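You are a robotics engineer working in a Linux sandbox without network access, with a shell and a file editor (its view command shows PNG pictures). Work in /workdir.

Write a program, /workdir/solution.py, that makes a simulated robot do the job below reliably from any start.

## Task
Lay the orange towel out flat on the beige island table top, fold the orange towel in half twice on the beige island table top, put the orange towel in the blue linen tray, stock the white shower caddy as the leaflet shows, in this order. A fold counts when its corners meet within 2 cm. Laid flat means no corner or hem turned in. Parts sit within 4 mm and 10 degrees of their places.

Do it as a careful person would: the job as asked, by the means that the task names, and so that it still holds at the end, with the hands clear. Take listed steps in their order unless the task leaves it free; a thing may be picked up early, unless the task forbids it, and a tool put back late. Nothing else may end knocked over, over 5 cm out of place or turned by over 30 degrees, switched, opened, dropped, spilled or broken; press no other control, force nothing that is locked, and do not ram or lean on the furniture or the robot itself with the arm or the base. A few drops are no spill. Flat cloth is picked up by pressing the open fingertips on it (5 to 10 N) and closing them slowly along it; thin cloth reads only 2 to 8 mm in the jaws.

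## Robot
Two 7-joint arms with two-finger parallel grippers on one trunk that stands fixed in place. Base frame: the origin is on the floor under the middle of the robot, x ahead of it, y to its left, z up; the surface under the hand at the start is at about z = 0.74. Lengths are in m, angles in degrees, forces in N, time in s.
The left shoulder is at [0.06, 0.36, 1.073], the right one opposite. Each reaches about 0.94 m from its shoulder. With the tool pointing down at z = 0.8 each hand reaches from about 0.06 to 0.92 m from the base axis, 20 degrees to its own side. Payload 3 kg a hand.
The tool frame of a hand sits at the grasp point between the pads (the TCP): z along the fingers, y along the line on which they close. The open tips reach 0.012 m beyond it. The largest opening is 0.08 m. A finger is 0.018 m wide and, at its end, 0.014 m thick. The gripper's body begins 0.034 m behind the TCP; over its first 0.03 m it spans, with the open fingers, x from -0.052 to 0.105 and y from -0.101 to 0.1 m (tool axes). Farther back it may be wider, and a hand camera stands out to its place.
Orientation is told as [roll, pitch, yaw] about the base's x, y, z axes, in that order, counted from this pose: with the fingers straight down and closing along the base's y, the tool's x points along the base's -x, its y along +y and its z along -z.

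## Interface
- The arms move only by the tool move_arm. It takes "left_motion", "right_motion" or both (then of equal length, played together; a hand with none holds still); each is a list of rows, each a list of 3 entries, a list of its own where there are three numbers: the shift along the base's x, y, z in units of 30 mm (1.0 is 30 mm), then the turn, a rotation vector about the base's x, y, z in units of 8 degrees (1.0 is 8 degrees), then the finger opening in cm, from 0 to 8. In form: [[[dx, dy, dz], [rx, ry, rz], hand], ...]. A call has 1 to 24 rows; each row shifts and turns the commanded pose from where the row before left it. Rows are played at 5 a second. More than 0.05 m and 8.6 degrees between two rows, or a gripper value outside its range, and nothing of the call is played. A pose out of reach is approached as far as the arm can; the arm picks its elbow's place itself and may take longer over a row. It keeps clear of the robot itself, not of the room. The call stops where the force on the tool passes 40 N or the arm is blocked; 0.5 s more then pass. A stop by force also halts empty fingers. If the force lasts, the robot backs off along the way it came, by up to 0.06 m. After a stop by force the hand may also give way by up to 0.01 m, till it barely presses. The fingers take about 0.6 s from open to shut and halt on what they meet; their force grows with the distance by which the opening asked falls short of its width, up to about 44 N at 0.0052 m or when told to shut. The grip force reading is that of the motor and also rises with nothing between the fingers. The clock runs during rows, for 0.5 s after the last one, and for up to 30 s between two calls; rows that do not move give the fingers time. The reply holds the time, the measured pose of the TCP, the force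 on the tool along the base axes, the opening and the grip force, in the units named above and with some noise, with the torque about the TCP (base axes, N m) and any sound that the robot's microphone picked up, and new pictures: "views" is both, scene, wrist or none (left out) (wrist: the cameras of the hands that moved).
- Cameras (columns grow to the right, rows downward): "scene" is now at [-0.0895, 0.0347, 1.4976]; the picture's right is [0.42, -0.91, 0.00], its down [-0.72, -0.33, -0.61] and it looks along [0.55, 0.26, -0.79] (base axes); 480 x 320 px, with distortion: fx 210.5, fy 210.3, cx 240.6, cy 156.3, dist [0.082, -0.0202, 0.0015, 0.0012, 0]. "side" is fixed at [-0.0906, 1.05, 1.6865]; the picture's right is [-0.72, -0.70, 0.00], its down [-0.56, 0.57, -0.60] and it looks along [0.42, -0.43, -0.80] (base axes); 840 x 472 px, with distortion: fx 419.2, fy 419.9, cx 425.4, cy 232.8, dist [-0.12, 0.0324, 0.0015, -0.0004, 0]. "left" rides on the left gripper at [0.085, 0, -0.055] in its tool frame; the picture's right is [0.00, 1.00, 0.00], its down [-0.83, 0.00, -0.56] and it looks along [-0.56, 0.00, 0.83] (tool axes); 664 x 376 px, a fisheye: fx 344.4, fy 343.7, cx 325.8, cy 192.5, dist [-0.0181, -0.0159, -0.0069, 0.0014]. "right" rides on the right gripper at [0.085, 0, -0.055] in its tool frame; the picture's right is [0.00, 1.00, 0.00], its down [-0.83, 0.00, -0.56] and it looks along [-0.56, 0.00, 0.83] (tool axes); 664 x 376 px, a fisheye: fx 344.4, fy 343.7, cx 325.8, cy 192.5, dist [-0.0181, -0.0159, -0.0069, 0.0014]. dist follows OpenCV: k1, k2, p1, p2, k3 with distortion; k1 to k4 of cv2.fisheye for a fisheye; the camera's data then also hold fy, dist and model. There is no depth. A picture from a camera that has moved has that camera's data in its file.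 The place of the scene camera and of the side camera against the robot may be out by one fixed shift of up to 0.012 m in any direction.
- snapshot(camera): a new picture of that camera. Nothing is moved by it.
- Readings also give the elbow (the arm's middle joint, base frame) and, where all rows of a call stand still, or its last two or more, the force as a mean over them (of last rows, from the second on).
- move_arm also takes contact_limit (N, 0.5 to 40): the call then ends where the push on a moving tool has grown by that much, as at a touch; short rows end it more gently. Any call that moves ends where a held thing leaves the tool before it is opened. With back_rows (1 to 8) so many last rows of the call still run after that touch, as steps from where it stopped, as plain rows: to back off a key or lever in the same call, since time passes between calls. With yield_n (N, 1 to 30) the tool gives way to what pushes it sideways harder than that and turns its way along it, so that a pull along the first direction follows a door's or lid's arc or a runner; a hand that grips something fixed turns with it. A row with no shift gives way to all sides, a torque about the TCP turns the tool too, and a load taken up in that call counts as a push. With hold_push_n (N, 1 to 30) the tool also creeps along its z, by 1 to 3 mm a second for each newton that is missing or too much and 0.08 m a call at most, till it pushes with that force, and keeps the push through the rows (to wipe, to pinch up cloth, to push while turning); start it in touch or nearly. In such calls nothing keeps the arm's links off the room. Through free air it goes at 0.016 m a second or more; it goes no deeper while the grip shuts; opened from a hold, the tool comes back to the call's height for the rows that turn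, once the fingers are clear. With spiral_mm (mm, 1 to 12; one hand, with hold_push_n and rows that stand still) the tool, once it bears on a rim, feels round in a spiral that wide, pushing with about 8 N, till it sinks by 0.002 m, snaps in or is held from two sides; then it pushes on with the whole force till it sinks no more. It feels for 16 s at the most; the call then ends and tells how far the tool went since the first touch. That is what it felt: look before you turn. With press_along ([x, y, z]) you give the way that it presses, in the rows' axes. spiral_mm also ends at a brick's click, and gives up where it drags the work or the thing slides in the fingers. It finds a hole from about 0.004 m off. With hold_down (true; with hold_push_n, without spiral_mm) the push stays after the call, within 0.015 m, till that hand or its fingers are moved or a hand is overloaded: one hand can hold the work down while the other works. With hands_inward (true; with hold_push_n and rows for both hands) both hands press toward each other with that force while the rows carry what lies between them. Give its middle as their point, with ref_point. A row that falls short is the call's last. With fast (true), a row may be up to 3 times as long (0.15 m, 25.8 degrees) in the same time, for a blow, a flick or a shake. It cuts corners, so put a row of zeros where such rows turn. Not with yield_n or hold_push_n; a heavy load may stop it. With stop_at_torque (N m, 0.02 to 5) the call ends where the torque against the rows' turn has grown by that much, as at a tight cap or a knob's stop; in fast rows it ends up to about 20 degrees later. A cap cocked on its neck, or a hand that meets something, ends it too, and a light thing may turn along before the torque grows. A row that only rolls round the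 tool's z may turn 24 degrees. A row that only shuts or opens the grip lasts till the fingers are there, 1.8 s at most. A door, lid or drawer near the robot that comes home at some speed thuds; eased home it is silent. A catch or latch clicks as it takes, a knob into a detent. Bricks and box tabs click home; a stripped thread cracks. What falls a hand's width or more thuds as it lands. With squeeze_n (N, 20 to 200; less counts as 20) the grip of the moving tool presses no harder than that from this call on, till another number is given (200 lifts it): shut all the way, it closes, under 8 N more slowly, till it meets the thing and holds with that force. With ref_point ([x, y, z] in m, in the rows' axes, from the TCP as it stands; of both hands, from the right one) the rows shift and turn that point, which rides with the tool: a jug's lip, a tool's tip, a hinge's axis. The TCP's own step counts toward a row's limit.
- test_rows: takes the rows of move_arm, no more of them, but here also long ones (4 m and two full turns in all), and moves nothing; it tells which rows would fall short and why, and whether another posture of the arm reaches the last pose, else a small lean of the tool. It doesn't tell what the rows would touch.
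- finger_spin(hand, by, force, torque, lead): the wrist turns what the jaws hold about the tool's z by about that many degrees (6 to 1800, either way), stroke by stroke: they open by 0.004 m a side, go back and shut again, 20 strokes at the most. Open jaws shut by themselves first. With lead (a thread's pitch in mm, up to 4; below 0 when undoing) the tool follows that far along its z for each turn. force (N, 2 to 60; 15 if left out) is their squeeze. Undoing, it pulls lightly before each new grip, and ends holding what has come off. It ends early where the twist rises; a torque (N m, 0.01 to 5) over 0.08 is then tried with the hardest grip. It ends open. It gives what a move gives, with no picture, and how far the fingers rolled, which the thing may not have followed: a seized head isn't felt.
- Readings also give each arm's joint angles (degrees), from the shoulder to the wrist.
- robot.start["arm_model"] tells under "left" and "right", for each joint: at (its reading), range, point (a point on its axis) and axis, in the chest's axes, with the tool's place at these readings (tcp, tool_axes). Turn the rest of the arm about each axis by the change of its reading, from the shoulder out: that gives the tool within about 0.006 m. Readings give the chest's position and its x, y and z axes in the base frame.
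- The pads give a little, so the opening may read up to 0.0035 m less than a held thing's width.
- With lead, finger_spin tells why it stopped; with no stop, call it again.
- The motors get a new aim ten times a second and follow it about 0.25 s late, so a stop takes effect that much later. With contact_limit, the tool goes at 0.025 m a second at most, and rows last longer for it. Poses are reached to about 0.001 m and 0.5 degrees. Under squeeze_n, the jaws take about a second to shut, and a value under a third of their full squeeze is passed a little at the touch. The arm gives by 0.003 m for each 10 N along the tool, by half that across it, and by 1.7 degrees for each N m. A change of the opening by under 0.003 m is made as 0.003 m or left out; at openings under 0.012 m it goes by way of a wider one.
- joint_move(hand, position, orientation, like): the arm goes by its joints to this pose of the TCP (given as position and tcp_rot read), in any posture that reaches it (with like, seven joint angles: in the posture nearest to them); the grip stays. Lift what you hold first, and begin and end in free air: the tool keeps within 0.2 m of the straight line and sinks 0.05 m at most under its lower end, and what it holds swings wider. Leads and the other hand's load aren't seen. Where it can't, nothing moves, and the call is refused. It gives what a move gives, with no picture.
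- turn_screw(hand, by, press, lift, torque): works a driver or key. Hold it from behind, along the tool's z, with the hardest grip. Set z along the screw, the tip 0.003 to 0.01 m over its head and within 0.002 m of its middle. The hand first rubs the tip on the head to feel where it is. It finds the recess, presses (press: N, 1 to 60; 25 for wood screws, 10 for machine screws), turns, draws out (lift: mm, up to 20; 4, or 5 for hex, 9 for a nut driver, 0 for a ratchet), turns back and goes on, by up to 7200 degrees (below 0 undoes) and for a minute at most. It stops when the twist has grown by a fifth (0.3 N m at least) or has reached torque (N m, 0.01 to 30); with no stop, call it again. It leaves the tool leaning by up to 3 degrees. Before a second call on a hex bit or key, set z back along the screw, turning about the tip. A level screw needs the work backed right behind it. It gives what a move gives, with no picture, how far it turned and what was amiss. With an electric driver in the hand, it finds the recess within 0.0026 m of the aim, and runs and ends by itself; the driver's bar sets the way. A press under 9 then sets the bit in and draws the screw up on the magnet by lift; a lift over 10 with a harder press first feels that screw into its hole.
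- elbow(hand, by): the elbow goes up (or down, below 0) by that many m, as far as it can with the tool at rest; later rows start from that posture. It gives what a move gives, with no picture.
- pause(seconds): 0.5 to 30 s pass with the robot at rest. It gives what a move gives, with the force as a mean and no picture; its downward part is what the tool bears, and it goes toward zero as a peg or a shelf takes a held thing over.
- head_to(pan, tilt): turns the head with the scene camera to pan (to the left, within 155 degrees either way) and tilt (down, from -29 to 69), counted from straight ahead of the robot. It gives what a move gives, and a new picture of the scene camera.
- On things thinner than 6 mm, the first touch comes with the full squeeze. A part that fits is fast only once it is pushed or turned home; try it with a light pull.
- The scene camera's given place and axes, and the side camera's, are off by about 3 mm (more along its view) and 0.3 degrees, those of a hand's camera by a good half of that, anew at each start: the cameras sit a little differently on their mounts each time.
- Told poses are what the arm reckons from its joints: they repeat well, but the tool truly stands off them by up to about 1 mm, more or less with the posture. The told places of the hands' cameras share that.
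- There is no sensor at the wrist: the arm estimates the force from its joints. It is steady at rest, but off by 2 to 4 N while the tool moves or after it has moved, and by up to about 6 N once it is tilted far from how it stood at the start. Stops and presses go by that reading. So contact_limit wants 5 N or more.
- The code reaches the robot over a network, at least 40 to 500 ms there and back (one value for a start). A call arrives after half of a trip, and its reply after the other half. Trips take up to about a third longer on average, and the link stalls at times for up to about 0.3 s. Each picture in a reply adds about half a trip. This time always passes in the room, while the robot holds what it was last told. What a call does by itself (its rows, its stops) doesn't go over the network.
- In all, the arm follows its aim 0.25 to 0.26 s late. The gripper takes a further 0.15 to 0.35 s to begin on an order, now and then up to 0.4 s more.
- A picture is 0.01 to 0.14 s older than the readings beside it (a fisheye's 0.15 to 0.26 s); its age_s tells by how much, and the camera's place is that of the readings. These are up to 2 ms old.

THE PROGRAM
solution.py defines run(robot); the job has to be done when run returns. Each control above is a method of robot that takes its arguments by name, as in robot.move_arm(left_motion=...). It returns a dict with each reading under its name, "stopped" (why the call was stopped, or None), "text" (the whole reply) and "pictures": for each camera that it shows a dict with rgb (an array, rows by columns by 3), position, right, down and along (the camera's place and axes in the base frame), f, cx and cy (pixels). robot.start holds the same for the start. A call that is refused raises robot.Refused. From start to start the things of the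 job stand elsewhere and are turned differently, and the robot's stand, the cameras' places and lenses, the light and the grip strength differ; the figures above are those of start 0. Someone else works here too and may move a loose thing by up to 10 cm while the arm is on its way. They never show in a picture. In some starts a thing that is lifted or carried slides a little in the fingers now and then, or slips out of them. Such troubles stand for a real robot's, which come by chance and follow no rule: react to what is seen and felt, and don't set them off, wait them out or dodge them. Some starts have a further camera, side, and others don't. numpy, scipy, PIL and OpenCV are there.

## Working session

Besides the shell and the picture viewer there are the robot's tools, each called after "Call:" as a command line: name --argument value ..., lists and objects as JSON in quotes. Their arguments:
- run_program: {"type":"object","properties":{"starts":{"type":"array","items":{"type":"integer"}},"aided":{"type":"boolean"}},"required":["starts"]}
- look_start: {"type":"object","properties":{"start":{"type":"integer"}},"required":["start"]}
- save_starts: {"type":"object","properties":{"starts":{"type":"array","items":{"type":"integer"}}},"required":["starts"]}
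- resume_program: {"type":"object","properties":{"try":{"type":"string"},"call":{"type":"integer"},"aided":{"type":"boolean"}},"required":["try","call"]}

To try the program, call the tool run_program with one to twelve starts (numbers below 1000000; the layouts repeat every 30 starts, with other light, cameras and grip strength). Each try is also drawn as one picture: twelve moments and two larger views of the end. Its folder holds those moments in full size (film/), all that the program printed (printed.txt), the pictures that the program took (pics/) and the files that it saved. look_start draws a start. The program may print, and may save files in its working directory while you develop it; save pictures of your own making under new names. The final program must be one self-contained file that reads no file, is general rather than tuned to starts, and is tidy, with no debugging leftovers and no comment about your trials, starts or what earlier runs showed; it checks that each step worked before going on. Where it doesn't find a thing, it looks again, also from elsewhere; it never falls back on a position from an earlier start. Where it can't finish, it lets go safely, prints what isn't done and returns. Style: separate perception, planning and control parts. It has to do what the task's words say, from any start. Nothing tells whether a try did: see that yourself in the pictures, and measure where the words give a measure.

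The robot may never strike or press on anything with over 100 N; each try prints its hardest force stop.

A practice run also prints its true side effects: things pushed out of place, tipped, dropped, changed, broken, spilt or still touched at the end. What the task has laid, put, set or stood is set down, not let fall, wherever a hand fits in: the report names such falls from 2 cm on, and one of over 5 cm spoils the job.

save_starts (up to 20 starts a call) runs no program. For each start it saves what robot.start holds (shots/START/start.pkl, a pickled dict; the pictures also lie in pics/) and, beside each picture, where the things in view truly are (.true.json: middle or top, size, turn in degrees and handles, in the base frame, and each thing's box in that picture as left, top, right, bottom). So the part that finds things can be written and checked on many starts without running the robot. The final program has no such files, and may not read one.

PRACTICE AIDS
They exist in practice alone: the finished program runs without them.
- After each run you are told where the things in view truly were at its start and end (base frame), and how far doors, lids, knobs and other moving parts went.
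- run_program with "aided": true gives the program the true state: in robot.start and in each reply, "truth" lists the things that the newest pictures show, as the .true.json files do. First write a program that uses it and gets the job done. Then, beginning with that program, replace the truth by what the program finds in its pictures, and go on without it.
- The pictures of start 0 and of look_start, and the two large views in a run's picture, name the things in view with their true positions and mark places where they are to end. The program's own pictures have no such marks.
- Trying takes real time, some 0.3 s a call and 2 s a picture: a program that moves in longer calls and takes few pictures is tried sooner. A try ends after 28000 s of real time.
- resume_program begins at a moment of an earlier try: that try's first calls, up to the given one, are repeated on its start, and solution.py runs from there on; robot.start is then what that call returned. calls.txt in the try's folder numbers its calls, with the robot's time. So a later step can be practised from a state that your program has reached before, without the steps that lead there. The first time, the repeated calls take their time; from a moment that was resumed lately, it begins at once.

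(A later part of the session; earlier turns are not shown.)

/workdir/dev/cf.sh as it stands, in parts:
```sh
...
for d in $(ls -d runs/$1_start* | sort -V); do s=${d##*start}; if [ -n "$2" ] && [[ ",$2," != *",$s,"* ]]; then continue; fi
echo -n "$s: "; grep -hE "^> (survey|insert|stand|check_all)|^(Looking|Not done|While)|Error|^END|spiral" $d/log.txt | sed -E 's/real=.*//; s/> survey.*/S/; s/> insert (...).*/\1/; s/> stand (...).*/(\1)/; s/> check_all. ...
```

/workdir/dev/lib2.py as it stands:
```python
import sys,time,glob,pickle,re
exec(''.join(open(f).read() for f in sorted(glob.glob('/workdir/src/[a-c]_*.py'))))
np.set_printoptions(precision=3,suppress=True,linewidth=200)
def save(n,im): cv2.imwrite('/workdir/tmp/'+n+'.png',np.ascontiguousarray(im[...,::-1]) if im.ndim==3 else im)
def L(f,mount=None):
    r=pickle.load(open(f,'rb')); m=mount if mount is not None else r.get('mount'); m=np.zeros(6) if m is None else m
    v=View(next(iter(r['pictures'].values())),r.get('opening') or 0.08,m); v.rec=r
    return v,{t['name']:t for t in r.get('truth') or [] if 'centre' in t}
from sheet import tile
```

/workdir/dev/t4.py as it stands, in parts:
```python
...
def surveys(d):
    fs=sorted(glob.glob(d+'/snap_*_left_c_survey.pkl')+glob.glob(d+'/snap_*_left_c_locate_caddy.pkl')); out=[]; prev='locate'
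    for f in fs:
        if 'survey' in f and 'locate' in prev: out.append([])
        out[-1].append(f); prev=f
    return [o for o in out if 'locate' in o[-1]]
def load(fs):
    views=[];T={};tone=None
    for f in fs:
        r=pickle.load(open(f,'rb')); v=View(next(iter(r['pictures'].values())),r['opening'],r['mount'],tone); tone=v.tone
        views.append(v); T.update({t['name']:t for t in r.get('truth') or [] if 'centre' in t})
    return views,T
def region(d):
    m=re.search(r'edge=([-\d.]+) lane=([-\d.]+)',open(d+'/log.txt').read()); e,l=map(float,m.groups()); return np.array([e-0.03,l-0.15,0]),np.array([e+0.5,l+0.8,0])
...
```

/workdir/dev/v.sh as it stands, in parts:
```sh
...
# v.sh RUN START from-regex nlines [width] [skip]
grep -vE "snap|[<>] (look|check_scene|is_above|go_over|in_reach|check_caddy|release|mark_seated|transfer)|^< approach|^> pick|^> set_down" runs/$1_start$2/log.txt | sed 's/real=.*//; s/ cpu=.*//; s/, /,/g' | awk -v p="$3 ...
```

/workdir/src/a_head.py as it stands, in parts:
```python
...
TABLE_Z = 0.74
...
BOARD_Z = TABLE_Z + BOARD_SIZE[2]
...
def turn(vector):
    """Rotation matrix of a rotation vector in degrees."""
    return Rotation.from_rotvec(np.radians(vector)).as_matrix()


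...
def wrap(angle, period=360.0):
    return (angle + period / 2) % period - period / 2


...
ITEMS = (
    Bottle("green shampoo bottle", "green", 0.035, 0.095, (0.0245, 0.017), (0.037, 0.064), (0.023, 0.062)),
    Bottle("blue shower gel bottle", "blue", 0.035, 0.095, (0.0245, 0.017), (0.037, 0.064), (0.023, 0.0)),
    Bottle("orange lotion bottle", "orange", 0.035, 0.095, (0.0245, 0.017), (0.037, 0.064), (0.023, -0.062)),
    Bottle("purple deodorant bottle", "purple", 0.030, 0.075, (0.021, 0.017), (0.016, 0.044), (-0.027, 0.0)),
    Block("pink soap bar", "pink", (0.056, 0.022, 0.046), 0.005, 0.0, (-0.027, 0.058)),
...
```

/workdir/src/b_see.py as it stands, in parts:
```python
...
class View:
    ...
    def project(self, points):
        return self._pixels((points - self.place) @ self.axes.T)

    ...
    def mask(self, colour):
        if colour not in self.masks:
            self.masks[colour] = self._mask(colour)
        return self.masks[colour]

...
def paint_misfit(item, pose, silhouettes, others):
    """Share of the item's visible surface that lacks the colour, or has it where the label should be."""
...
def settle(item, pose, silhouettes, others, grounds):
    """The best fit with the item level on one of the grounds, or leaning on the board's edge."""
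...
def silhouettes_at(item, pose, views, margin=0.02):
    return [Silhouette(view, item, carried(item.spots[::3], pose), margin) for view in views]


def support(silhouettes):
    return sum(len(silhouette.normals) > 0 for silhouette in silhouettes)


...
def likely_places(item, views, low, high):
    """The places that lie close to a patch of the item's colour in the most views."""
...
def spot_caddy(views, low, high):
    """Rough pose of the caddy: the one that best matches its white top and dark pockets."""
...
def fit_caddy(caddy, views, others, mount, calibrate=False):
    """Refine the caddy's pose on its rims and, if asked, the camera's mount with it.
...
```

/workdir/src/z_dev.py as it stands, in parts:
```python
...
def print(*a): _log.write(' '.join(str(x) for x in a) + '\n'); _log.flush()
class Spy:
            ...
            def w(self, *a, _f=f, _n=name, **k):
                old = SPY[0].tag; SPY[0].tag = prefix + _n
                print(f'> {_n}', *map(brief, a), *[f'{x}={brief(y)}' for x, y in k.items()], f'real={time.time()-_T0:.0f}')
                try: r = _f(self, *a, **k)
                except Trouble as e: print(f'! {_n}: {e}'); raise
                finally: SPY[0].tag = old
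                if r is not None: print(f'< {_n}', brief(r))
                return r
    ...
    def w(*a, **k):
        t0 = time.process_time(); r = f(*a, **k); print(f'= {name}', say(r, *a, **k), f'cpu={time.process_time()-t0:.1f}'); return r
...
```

```bash
cd /workdir; for r in 043 042; do for d in runs/${r}_start*; do echo "== ${d##*/}"; grep -hE "^< approach T\((pink|yellow)|spiral_mm|= pose_in_pocket (pink|yellow) h" $d/log.txt | sed -E 's/real=.*//; s/cpu.*//; s/.*spiral_mm.*/    ~spiral/; s/, /,/g; s/< approach //; s/= pose_in_pocket/     /' | grep -v "drop=\[0.57.*0.49" | awk '!s[$0]++' | cut -c1-150 | grep -vE "^ +(pink|yellow) h=-?[01]\." | head -9; done; done
```

```text
== 043_start123
T(pink c=10.7 G([-24.   0.  21.] w=22) pick=[0.3179,0.6714,0.794][0,-30,-56] drop=[0.5329,0.7826,0.804][0,-30,-90])
      pink h=2.4 z=[-0.01 -0.    1.  ] vs true [0.  0.5 0. ] t0 y-90.0 
T(yellow c=15.9 G([24.  0. 12.] w=20) pick=[0.4034,0.6802,0.785][0,30,85] drop=[0.5331,0.6185,0.805][0,30,-90])
== 043_start150
T(pink c=12.8 G([24.  0. 21.] w=22) pick=[0.3629,0.8176,0.7944][-5,18,-72] drop=[0.5345,0.7805,0.804][0,30,90])
    ~spiral
      pink h=22.0 z=[-0.01 -0.03  1.  ] vs true [  2.3  -0.8 -12. ] t36 y90.0 
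T(pink c=14.3 G([-24.   0.  21.] w=22) pick=[0.5323,0.7823,0.8153][-1,-33,-89] drop=[0.5343,0.7812,0.804][0,-30,-90])
      pink h=12.4 z=[0.01 0.59 0.8 ] vs true [  1.9  -1.6 -12. ] t37 y90.0 
T(pink c=11.1 G([-16.   0.  26.] w=22) pick=[0.5332,0.7845,0.8031][0,-22,-90] drop=[0.5332,0.5064,0.789][0,15,-90])
T(pink c=11.3 G([24.  0. 21.] w=22) pick=[0.5342,0.5152,0.784][0,30,90] drop=[0.5338,0.7804,0.804][0,30,90])
      pink h=3.9 z=[-0.   -0.01  1.  ] vs true [ 0.4 -1.1  0. ] t0 y90.0 
T(yellow c=15.6 G([24.  0. 12.] w=20) pick=[0.3321,0.6318,0.785][0,30,75] drop=[0.534,0.6169,0.805][0,30,-90])
== 043_start152
T(pink c=11.6 G([24.  0. 21.] w=22) pick=[0.375,0.7981,0.7966][-8,15,27] drop=[0.5821,0.7823,0.804][0,30,90])
    ~spiral
      pink h=3.9 z=[-0.    0.01  1.  ] vs true [-0.5 -1.1  0. ] t0 y-90.0 
T(yellow c=14.6 G([24.  0. 12.] w=20) pick=[0.474,0.6443,0.785][0,30,8] drop=[0.5826,0.6169,0.805][0,30,-90])
      yellow h=5.0 z=[-0. -0.  1.] vs true [-0.5  0.8  0. ] t0 y90.0 
      yellow h=-2.2 z=[ 0.   -0.01  1.  ] vs true [-1.   0.6  0. ] t0 y90.0 
== 043_start161
T(pink c=11.6 G([24.  0. 21.] w=22) pick=[0.351,0.5574,0.794][0,30,-25] drop=[0.5334,0.7829,0.804][0,30,90])
    ~spiral
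      pink h=3.9 z=[0. 0. 1.] vs true [-1.9 -0.6  0. ] t0 y-90.0 
T(yellow c=5.3 G([ 0. -4. 12.] w=62) pick=[0.4837,0.7908,0.785][0,0,-2] drop=[0.5276,0.4925,0.775][0,0,-32])
T(yellow c=15.8 G([24.  0. 12.] w=20) pick=[0.5438,0.511,0.775][0,30,58] drop=[0.533,0.6184,0.805][0,30,-90])
      yellow h=4.9 z=[-0. -0.  1.] vs true [0.  0.4 0. ] t0 y90.0 
== 043_start163
T(pink c=1.6 G([ 8.  0. 17.] w=22) pick=[0.5138,0.6103,0.79][0,15,-29] drop=[0.4175,0.9949,0.78][0,15,-29])
T(pink c=0.5 G([ 0.  0. 17.] w=22) pick=[0.4115,1.0001,0.78][0,0,-29] drop=[0.5106,0.5388,0.78][0,0,-30])
== 043_start167
== 043_start169
    ~spiral
== 043_start173
T(pink c=14.4 G([ 0. 10. 17.] w=56) pick=[0.517,0.8109,0.761][0,-26,-83] drop=[0.4694,0.1965,0.782][0,58,-120])
T(pink c=16.2 G([24.  0. 24.] w=22) pick=[0.4946,0.1903,0.787][0,30,-29] drop=[0.6346,0.7319,0.805][0,30,90])
    ~spiral
      pink h=23.5 z=[-0.01 -0.02  1.  ] vs true [  1.1  -0.1 -12. ] t37 y90.0 
      pink h=12.5 z=[0.02 0.59 0.81] vs true [  1.6  -0.3 -12. ] t37 y90.0 
T(pink c=11.5 G([-16.   0.  26.] w=22) pick=[0.6344,0.7355,0.8029][-2,-21,-90] drop=[0.4733,0.2196,0.789][0,15,-89])
T(pink c=12.1 G([24.  0. 21.] w=22) pick=[0.4759,0.1804,0.784][0,30,-89] drop=[0.6346,0.7317,0.804][0,30,90])
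      pink h=4.0 z=[0. 0. 1.] vs true [ 0.2 -0.3  0. ] t0 y-90.0 
T(yellow c=14.1 G([24.  0. 12.] w=20) pick=[0.46,0.7436,0.785][0,30,-23] drop=[0.634,0.5667,0.805][0,30,-90])
== 043_start174
T(pink c=11.5 G([24.  0. 21.] w=22) pick=[0.4322,0.7621,0.794][0,30,-5] drop=[0.5828,0.7321,0.804][0,30,90])
    ~spiral
      pink h=4.0 z=[0.01 0.   1.  ] vs true [-1.5 -0.2  0. ] t0 y-90.0 
T(yellow c=14.0 G([24.  0. 12.] w=20) pick=[0.4294,0.5883,0.785][0,30,-27] drop=[0.5826,0.5678,0.805][0,30,-90])
      yellow h=6.3 z=[ 0. -0.  1.] vs true [-1.4 -0.2  0. ] t0 y90.0 
== 043_start177
T(pink c=12.5 G([-24.   0.  21.] w=22) pick=[0.6128,0.4698,0.7936][-4,-19,67] drop=[0.6836,0.4315,0.804][0,-30,-90])
      pink h=3.3 z=[-0.01 -0.    1.  ] vs true [ 0.4 -1.6  0. ] t0 y-90.0 
T(yellow c=7.9 G([ 0. 10.  5.] w=62) pick=[0.4327,0.3141,0.76][0,0,-38] drop=[0.5356,0.6065,0.76][0,0,-39])
T(yellow c=12.7 G([ 0. 10. -1.] w=62) pick=[0.5407,0.6021,0.76][0,-26,-39] drop=[0.5481,0.6084,0.7657][0,52,30])
T(yellow c=13.3 G([24.  0. 12.] w=20) pick=[0.5581,0.5852,0.775][0,30,-60] drop=[0.6832,0.2674,0.805][0,30,-90])
      yellow h=4.2 z=[ 0.   -0.01  1.  ] vs true [ 0.2 -1.6  0. ] t0 y89.0 
      yellow h=-2.1 z=[ 0.01 -0.    1.  ] vs true [ 0.6 -1.8  0. ] t0 y89.0 
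== 043_start178
T(pink c=11.2 G([-24.   0.  21.] w=22) pick=[0.3564,0.8093,0.794][0,-30,-6] drop=[0.5351,0.782,0.804][0,-30,-90])
    ~spiral
T(yellow c=14.2 G([24.  0. 12.] w=20) pick=[0.3292,0.7346,0.7865][0,17,6] drop=[0.5336,0.6181,0.805][0,30,-90])
      yellow h=5.3 z=[-0.  0.  1.] vs true [0.6 0.1 0. ] t0 y-90.0 
      yellow h=-2.3 z=[ 0. -0.  1.] vs true [0.6 1.  0. ] t0 y-90.0 
== 043_start179
T(pink c=9.9 G([-24.   0.  21.] w=22) pick=[0.5511,0.4749,0.794][0,-30,-99] drop=[0.6833,0.4319,0.804][0,-30,-90])
      pink h=2.8 z=[-0.01 -0.    1.  ] vs true [-0.8 -0.5  0. ] t0 y-90.0 
T(yellow c=5.8 G([ 0. 10. -9.] w=62) pick=[0.4473,0.277,0.76][0,0,3] drop=[0.5513,0.5963,0.76][0,0,-28])
T(yellow c=13.0 G([ 0. 10. -1.] w=62) pick=[0.545,0.5994,0.76][0,-26,-28] drop=[0.552,0.6055,0.7657][0,52,30])
T(yellow c=13.3 G([24.  0. 12.] w=20) pick=[0.5594,0.5827,0.775][0,30,-59] drop=[0.683,0.2675,0.805][0,30,-90])
    ~spiral
      yellow h=7.5 z=[-0.    0.01  1.  ] vs true [  0.2   0.5 -12. ] t30 y-90.0 
      yellow h=12.0 z=[ 0.01 -0.51  0.86] vs true [ -0.    0.5 -12. ] t30 y-90.0 
      yellow h=4.5 z=[-0.01 -0.02  1.  ] vs true [ -0.1   0.3 -12. ] t30 y-90.0 
== 042_start112
T(pink c=12.0 G([24.  0. 21.] w=22) pick=[0.4763,0.4622,0.7984][1,14,-31] drop=[0.6836,0.4328,0.804][0,30,90])
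    ~spiral
      pink h=3.5 z=[-0.02 -0.02  1.  ] vs true [2.7 1.8 0. ] t0 y-90.0 
T(yellow c=14.5 G([24.  0. 12.] w=20) pick=[0.5275,0.2842,0.785][0,30,7] drop=[0.6839,0.2688,0.805][0,30,-90])
T(yellow c=4.5 G([ 0. 10. -9.] w=62) pick=[0.5102,0.2294,0.77][0,0,-40] drop=[0.5658,0.5928,0.76][0,0,-39])
T(yellow c=12.6 G([ 0. 10. -1.] w=62) pick=[0.5636,0.6024,0.76][0,-26,-40] drop=[0.5688,0.5985,0.7657][0,52,0])
T(yellow c=13.1 G([24.  0. 12.] w=20) pick=[0.5638,0.5753,0.775][0,30,-90] drop=[0.6834,0.2677,0.805][0,30,-89])
      yellow h=6.9 z=[ 0. -0.  1.] vs true [-0.   1.7  0. ] t0 y91.0 
== 042_start121
== 042_start123
== 042_start125
T(pink c=11.0 G([24.  0. 21.] w=22) pick=[0.3766,0.7098,0.7962][-2,15,9] drop=[0.5842,0.7816,0.804][0,30,90])
    ~spiral
      pink h=3.8 z=[0.01 0.01 1.  ] vs true [-0.9 -1.5  0. ] t0 y-90.0 
T(yellow c=19.9 G([-24.   0.  14.] w=20) pick=[0.5171,0.6883,0.787][0,-30,-67] drop=[0.5842,0.6165,0.805][0,-30,90])
== 042_start126
T(pink c=10.9 G([-24.   0.  21.] w=22) pick=[0.3152,0.7448,0.794][0,-30,-31] drop=[0.5337,0.781,0.804][0,-30,-90])
      pink h=2.9 z=[ 0.01 -0.    1.  ] vs true [-1.1 -1.5  0. ] t0 y91.0 
T(yellow c=1.9 G([0. 0. 5.] w=20) pick=[0.4489,0.6205,0.778][0,0,11] drop=[0.5345,0.4926,0.768][0,0,-78])
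T(yellow c=13.5 G([24.  0. 12.] w=20) pick=[0.5395,0.4686,0.775][0,30,-78] drop=[0.5337,0.6175,0.805][0,30,-90])
    ~spiral
      yellow h=5.3 z=[-0. -0.  1.] vs true [ 0.6 -0.7  0. ] t0 y-90.0 
== 042_start127
T(pink c=11.7 G([-24.   0.  21.] w=22) pick=[0.5152,0.4509,0.794][0,-30,-151] drop=[0.684,0.4337,0.804][0,-30,-90])
T(yellow c=13.3 G([24.  0. 12.] w=20) pick=[0.5103,0.2941,0.785][0,30,-54] drop=[0.6838,0.2693,0.805][0,30,-90])
      yellow h=5.4 z=[ 0. -0.  1.] vs true [-0.1  2.3  0. ] t0 y90.0 
== 042_start128
T(pink c=9.0 G([ 0. 10. 11.] w=56) pick=[0.3268,0.7458,0.761][0,-60,-17] drop=[0.552,0.4455,0.774][0,30,30])
T(pink c=10.3 G([-24.   0.  21.] w=22) pick=[0.5297,0.4598,0.784][0,-30,-60] drop=[0.5844,0.7318,0.804][0,-30,-90])
    ~spiral
      pink h=2.4 z=[0.01 0.   1.  ] vs true [0.1 0.3 0. ] t0 y-90.0 
T(yellow c=14.3 G([24.  0. 12.] w=20) pick=[0.4514,0.6479,0.785][0,30,-3] drop=[0.5832,0.5683,0.805][0,30,-90])
      yellow h=2.9 z=[ 0.   -0.01  1.  ] vs true [ 0.4 -0.7  0. ] t0 y-90.0 
== 042_start132
T(pink c=10.7 G([ 0. 10. 11.] w=56) pick=[0.2779,0.8034,0.761][0,-60,-3] drop=[0.5365,0.4979,0.776][0,24,30])
T(pink c=11.9 G([24.  0. 21.] w=22) pick=[0.5457,0.4751,0.784][0,30,-59] drop=[0.5352,0.7819,0.804][0,30,90])
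      pink h=3.6 z=[ 0.   -0.01  1.  ] vs true [ 0.8 -0.5  0. ] t0 y-90.0 
T(yellow c=15.1 G([24.  0. 12.] w=20) pick=[0.3718,0.6081,0.785][0,30,37] drop=[0.5347,0.6175,0.805][0,30,-90])
      yellow h=5.5 z=[ 0. -0.  1.] vs true [-0.2  0.5  0. ] t0 y90.0 
== 042_start134
T(pink c=10.8 G([-24.   0.  21.] w=22) pick=[0.3455,0.7778,0.794][0,-30,-74] drop=[0.5335,0.7827,0.804][0,-30,-90])
      pink h=3.0 z=[-0.01 -0.    1.  ] vs true [-0.3  0.   0. ] t0 y90.0 
T(yellow c=15.8 G([24.  0. 12.] w=20) pick=[0.4025,0.7336,0.785][0,30,89] drop=[0.5341,0.619,0.805][0,30,-90])
    ~spiral
      yellow h=4.4 z=[-0.   -0.01  1.  ] vs true [1.1 0.  0. ] t0 y-90.0 
      yellow h=-8.8 z=[0.   0.28 0.96] vs true [1.1 0.  0. ] t0 y-90.0 
== 042_start138
T(pink c=10.7 G([-24.   0.  21.] w=22) pick=[0.3597,0.7141,0.794][0,-30,-47] drop=[0.5829,0.7324,0.804][0,-30,-90])
    ~spiral
      pink h=3.1 z=[-0.01  0.    1.  ] vs true [ 0.1 -0.7  0. ] t0 y-89.0 
T(yellow c=14.2 G([ 0. 10.  9.] w=62) pick=[0.3907,0.8115,0.76][0,-26,-43] drop=[0.5456,0.4334,0.7739][0,58,-60])
T(yellow c=15.1 G([24.  0. 12.] w=20) pick=[0.5624,0.4522,0.775][0,30,29] drop=[0.5832,0.5683,0.805][0,30,-90])
      yellow h=2.5 z=[-0.   -0.01  1.  ] vs true [-0.2  1.   0. ] t0 y-89.0 
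      yellow h=-7.7 z=[0.   0.23 0.97] vs true [-0.2  1.   0. ] t0 y-89.0 
      yellow h=-2.5 z=[ 0.   -0.01  1.  ] vs true [-0.1  0.4  0. ] t0 y-89.0 
      yellow h=-9.0 z=[0.   0.28 0.96] vs true [-0.1  0.4  0. ] t0 y-89.0 
== 042_start145
T(pink c=10.9 G([-24.   0.  21.] w=22) pick=[0.3393,0.7581,0.794][0,-30,-34] drop=[0.5338,0.782,0.804][0,-30,-90])
    ~spiral
      pink h=2.5 z=[-0.  0.  1.] vs true [-0.8  1.7  0. ] t0 y89.0 
T(yellow c=6.8 G([ 0. 10. -1.] w=62) pick=[0.2936,0.657,0.76][0,0,13] drop=[0.5312,0.4919,0.76][0,0,75])
T(yellow c=25.1 G([  0. -10.   9.] w=62) pick=[0.5278,0.4806,0.76][0,45,-105] drop=[0.527,0.484,0.7755][0,-33,60])
T(yellow c=19.0 G([-24.   0.  14.] w=20) pick=[0.5083,0.4995,0.777][0,-30,-30] drop=[0.5344,0.6187,0.805][0,-30,90])
== 042_start146
T(yellow c=13.8 G([  0. -10.   5.] w=62) pick=[0.4842,0.1665,0.76][0,45,-97] drop=[0.5555,0.6114,0.7715][0,-33,-60])
T(pink c=14.4 G([-24.   0.  26.] w=22) pick=[0.5966,0.3736,0.799][0,-30,67] drop=[0.6847,0.4329,0.805][0,-30,-90])
    ~spiral
      pink h=4.5 z=[ 0.01 -0.52  0.85] vs true [-0.2 -0.6  0. ] t0 y-90.0 
T(yellow c=14.7 G([24.  0. 12.] w=20) pick=[0.5788,0.6185,0.775][0,30,30] drop=[0.6848,0.2689,0.805][0,30,-90])
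      yellow h=3.3 z=[ 0. -0.  1.] vs true [-0.2  1.9  0. ] t0 y90.0 
```

```bash
cd /workdir/dev; cat > t10.py <<'E'
from lib2 import *
for run in sys.argv[1:]:
  for d in sorted(glob.glob(f'/workdir/runs/{run}_start*')):
    L_=open(d+'/log.txt').read().split('\n')
    for i,l in enumerate(L_):
        m=re.match(r'> insert (pink|yellow) G\((.*?) w.*? P\(\[(.*?)\] z=\[(.*?)\]',l)
        if not m: continue
        it=next(x for x in ITEMS if x.colour==m[1]); P=np.array(eval(m[3])); zz=np.array(eval(m[4]))
        n=next(re.match(r'\s+(\d+) snap',L_[j])[1] for j in range(i,0,-1) if ' snap ' in L_[j])
        r=pickle.load(open(glob.glob(d+f'/snap_{int(n):03d}_*')[0],'rb')); T={t['name']:t for t in r['truth'] if 'centre' in t}
        if it.name not in T or 'white shower caddy' not in T: continue
        c=T['white shower caddy']; s=np.array(c['centre'][:2])+turn((c['yaw']+90)*Z)[:2,:2]@it.pocket
        e=(np.array(T[it.name]['centre'][:2])+P[:2]-np.array(r['reading']['left_position'][:2])-s)*1e3
        j=next(j for j in range(i,len(L_)) if L_[j].startswith(('< insert','! insert'))); blk='\n'.join(L_[i:j])
        z=[float(x) for x in re.findall(r'l: \[[-\d.]+, [-\d.]+, ([-\d.]+)\]',blk)]
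        print(d[-12:],m[1][:3],f'across {e[0]:5.1f} to-far {e[1]*np.sign(zz[1]):5.1f} tilt {T[it.name]["tilt"]} yaw {wrap(T[it.name]["yaw"]-c["yaw"],180):.0f} stop {(z[1]-P[2])*1e3:5.1f}','SPIRAL' if 'spiral' in blk else '', 'COCKED' if re.search(r' t[23]\d',blk) else '')
E
python t10.py 042 043
```

```text
042_start112 pin across   0.7 to-far  -0.0 tilt 2 yaw 0 stop  25.4 SPIRAL 
042_start112 yel across  -0.6 to-far  -0.3 tilt 4 yaw 0 stop   0.7  
042_start125 pin across  -0.4 to-far   1.1 tilt 1 yaw 0 stop  22.4 SPIRAL 
042_start125 yel across   0.7 to-far  -2.0 tilt 1 yaw -1 stop  16.4 SPIRAL 
042_start126 pin across   0.9 to-far  -1.2 tilt 1 yaw 1 stop  -1.6  
042_start126 yel across   0.5 to-far   0.8 tilt 0 yaw 0 stop  14.1 SPIRAL 
042_start127 pin across   0.5 to-far  -1.1 tilt 1 yaw 1 stop  -0.5  
042_start127 yel across  -0.1 to-far  -0.7 tilt 1 yaw 0 stop   0.6  
042_start128 pin across  -1.0 to-far  -1.3 tilt 0 yaw 0 stop  23.4 SPIRAL 
042_start128 yel across  -1.3 to-far   0.8 tilt 1 yaw 1 stop  13.5 SPIRAL 
042_start132 pin across   0.4 to-far   0.8 tilt 0 yaw 0 stop  -0.6  
042_start132 yel across   0.3 to-far  -1.4 tilt 1 yaw 0 stop  -0.3  
042_start134 pin across   0.3 to-far  -0.4 tilt 1 yaw 1 stop  -0.4  
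042_start134 yel across   0.5 to-far   1.7 tilt 0 yaw 0 stop  12.0 SPIRAL 
042_start138 pin across  -1.5 to-far   0.6 tilt 1 yaw 0 stop  23.0 SPIRAL 
042_start138 yel across  -1.4 to-far   0.0 tilt 0 yaw 1 stop   0.8  
042_start145 pin across   0.5 to-far  -0.7 tilt 0 yaw 0 stop  23.7 SPIRAL 
042_start145 yel across   1.0 to-far  -2.1 tilt 1 yaw 0 stop  16.4 SPIRAL 
042_start146 pin across   1.5 to-far  -0.2 tilt 1 yaw 1 stop  28.2 SPIRAL 
042_start146 yel across   1.3 to-far   1.4 tilt 0 yaw 0 stop  13.5 SPIRAL 
043_start123 pin across  -1.2 to-far   0.4 tilt 0 yaw 0 stop  -0.7  
043_start150 pin across  -0.3 to-far   1.4 tilt 0 yaw 0 stop  23.4 SPIRAL COCKED
043_start150 pin across  -0.9 to-far  -0.1 tilt 1 yaw 0 stop  -1.4  
043_start150 yel across   0.2 to-far  -1.0 tilt 1 yaw 0 stop  13.9 SPIRAL 
043_start152 pin across  -1.1 to-far  -0.9 tilt 4 yaw 0 stop  24.1 SPIRAL 
043_start152 yel across  -1.1 to-far  -0.8 tilt 4 yaw 0 stop  13.2 SPIRAL 
043_start161 pin across  -0.7 to-far  -1.7 tilt 1 yaw 0 stop  23.3 SPIRAL 
043_start161 yel across  -1.4 to-far   0.8 tilt 4 yaw 0 stop  -0.2  
043_start173 pin across   0.2 to-far   2.4 tilt 1 yaw 0 stop  26.0 SPIRAL 
043_start173 pin across   0.1 to-far   3.4 tilt 8 yaw 0 stop  19.0 SPIRAL COCKED
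043_start173 pin across  -0.8 to-far   1.3 tilt 1 yaw 0 stop  -0.1  
043_start173 yel across  -0.4 to-far   0.3 tilt 0 yaw 1 stop  -0.4  
043_start174 pin across  -1.3 to-far  -1.8 tilt 2 yaw 0 stop  24.1 SPIRAL 
043_start174 yel across  -1.0 to-far   0.1 tilt 1 yaw 0 stop  -0.1  
043_start177 pin across  -0.4 to-far   0.3 tilt 4 yaw 0 stop  -0.3  
043_start177 yel across  -0.7 to-far   0.0 tilt 1 yaw -1 stop   0.0  
043_start178 pin across  -1.2 to-far  -0.9 tilt 2 yaw 0 stop  23.7 SPIRAL 
043_start178 yel across  -0.5 to-far  -0.5 tilt 2 yaw 0 stop  13.5 SPIRAL 
043_start179 pin across  -0.9 to-far   0.1 tilt 1 yaw 1 stop  -0.8  
043_start179 yel across  -0.9 to-far   0.3 tilt 1 yaw 0 stop   9.0 SPIRAL COCKED
```

```bash
cd /workdir/dev; cat > t11.py <<'E'
from t4 import *
d='/workdir/runs/043_start169'; low,high=region(d); fs=surveys(d)[0]; views,T=load(fs)
c=spot_caddy(views[:6],low,high); c=fit_caddy(c,views,[],np.zeros(6),True)[0]; it=ITEMS[3]
print(likely_places(it,views,low,high))
true=(np.array(T[it.name]['centre']),turn(-90*Z)@turn(90*Y)); false=(np.array([0.4872,0.572,0.755]),turn(105.4*Z)@turn(90*Y))
for p in (true,false):
    s=silhouettes_at(it,p,views); q,m=settle(it,p,s,[],[TABLE_Z,BOARD_Z]); print(q[0],m,paint_misfit(it,q,s,[]),support(s))
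ims=[]
for v in views[:6]:
    im=v.rgb.copy(); cs=cv2.findContours(v.mask('purple'),cv2.RETR_LIST,cv2.CHAIN_APPROX_NONE)[0]; cv2.drawContours(im,cs,-1,(255,0,0),1)
    u=v.project(true[0]).astype(int); im=cv2.copyMakeBorder(im,200,200,200,200,cv2.BORDER_CONSTANT); u=np.clip(u,-100,[760,470])+200; ims.append(cv2.resize(im[u[1]-100:u[1]+100,u[0]-100:u[0]+100],None,fx=2,fy=2))
save('a',np.vstack([np.hstack(ims[:3]),np.hstack(ims[3:])]))
E
python t11.py
```

```text
[array([0.493, 0.545, 0.765]), array([0.486, 0.588, 0.802])]
[0.496 0.516 0.755] 0.5514419680534264 0.14220183486238533 7
[0.487 0.572 0.755] 0.375687968139445 0.35526315789473684 6
```

View /workdir/tmp/a.png

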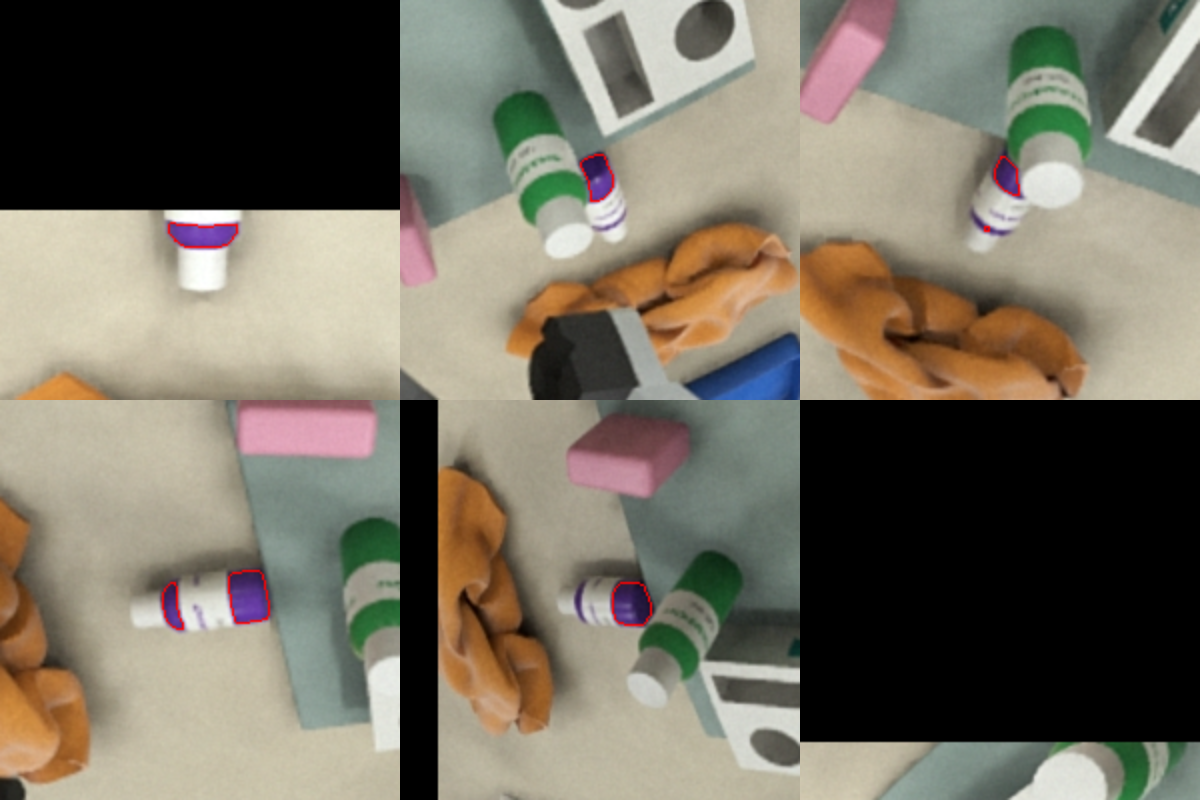

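```bash
cd /workdir/dev; cat > t12.py <<'E'
from t4 import *
ims=[]
for run,s in (('043','169'),('043','150'),('043','174'),('042','121')):
  d=f'/workdir/runs/{run}_start{s}'; views,T=load(surveys(d)[0])
  for v in views[1:5]:
    im=v.rgb.copy(); h=(v.hue>56)&(v.hue<95)
    im[h&(v.strength>0.25)]=(0,255,0); im[h&(v.strength>0.32)]=(255,255,0); im[h&(v.strength>0.45)]=(255,0,0)
    row=[]
    for name in ('purple deodorant bottle','pink soap bar'):
        u=v.project(np.array(T[name]['centre'])).astype(int); b=cv2.copyMakeBorder(im,200,200,200,200,cv2.BORDER_CONSTANT); u=np.clip(u,-100,[760,470])+200; row.append(cv2.resize(b[u[1]-55:u[1]+55,u[0]-55:u[0]+55],None,fx=1.5,fy=1.5,interpolation=0))
    ims.append(np.hstack(row))
save('a',np.vstack([np.hstack(ims[i:i+4]) for i in range(0,16,4)]))
E
python t12.py
```

```text
(no output)
```

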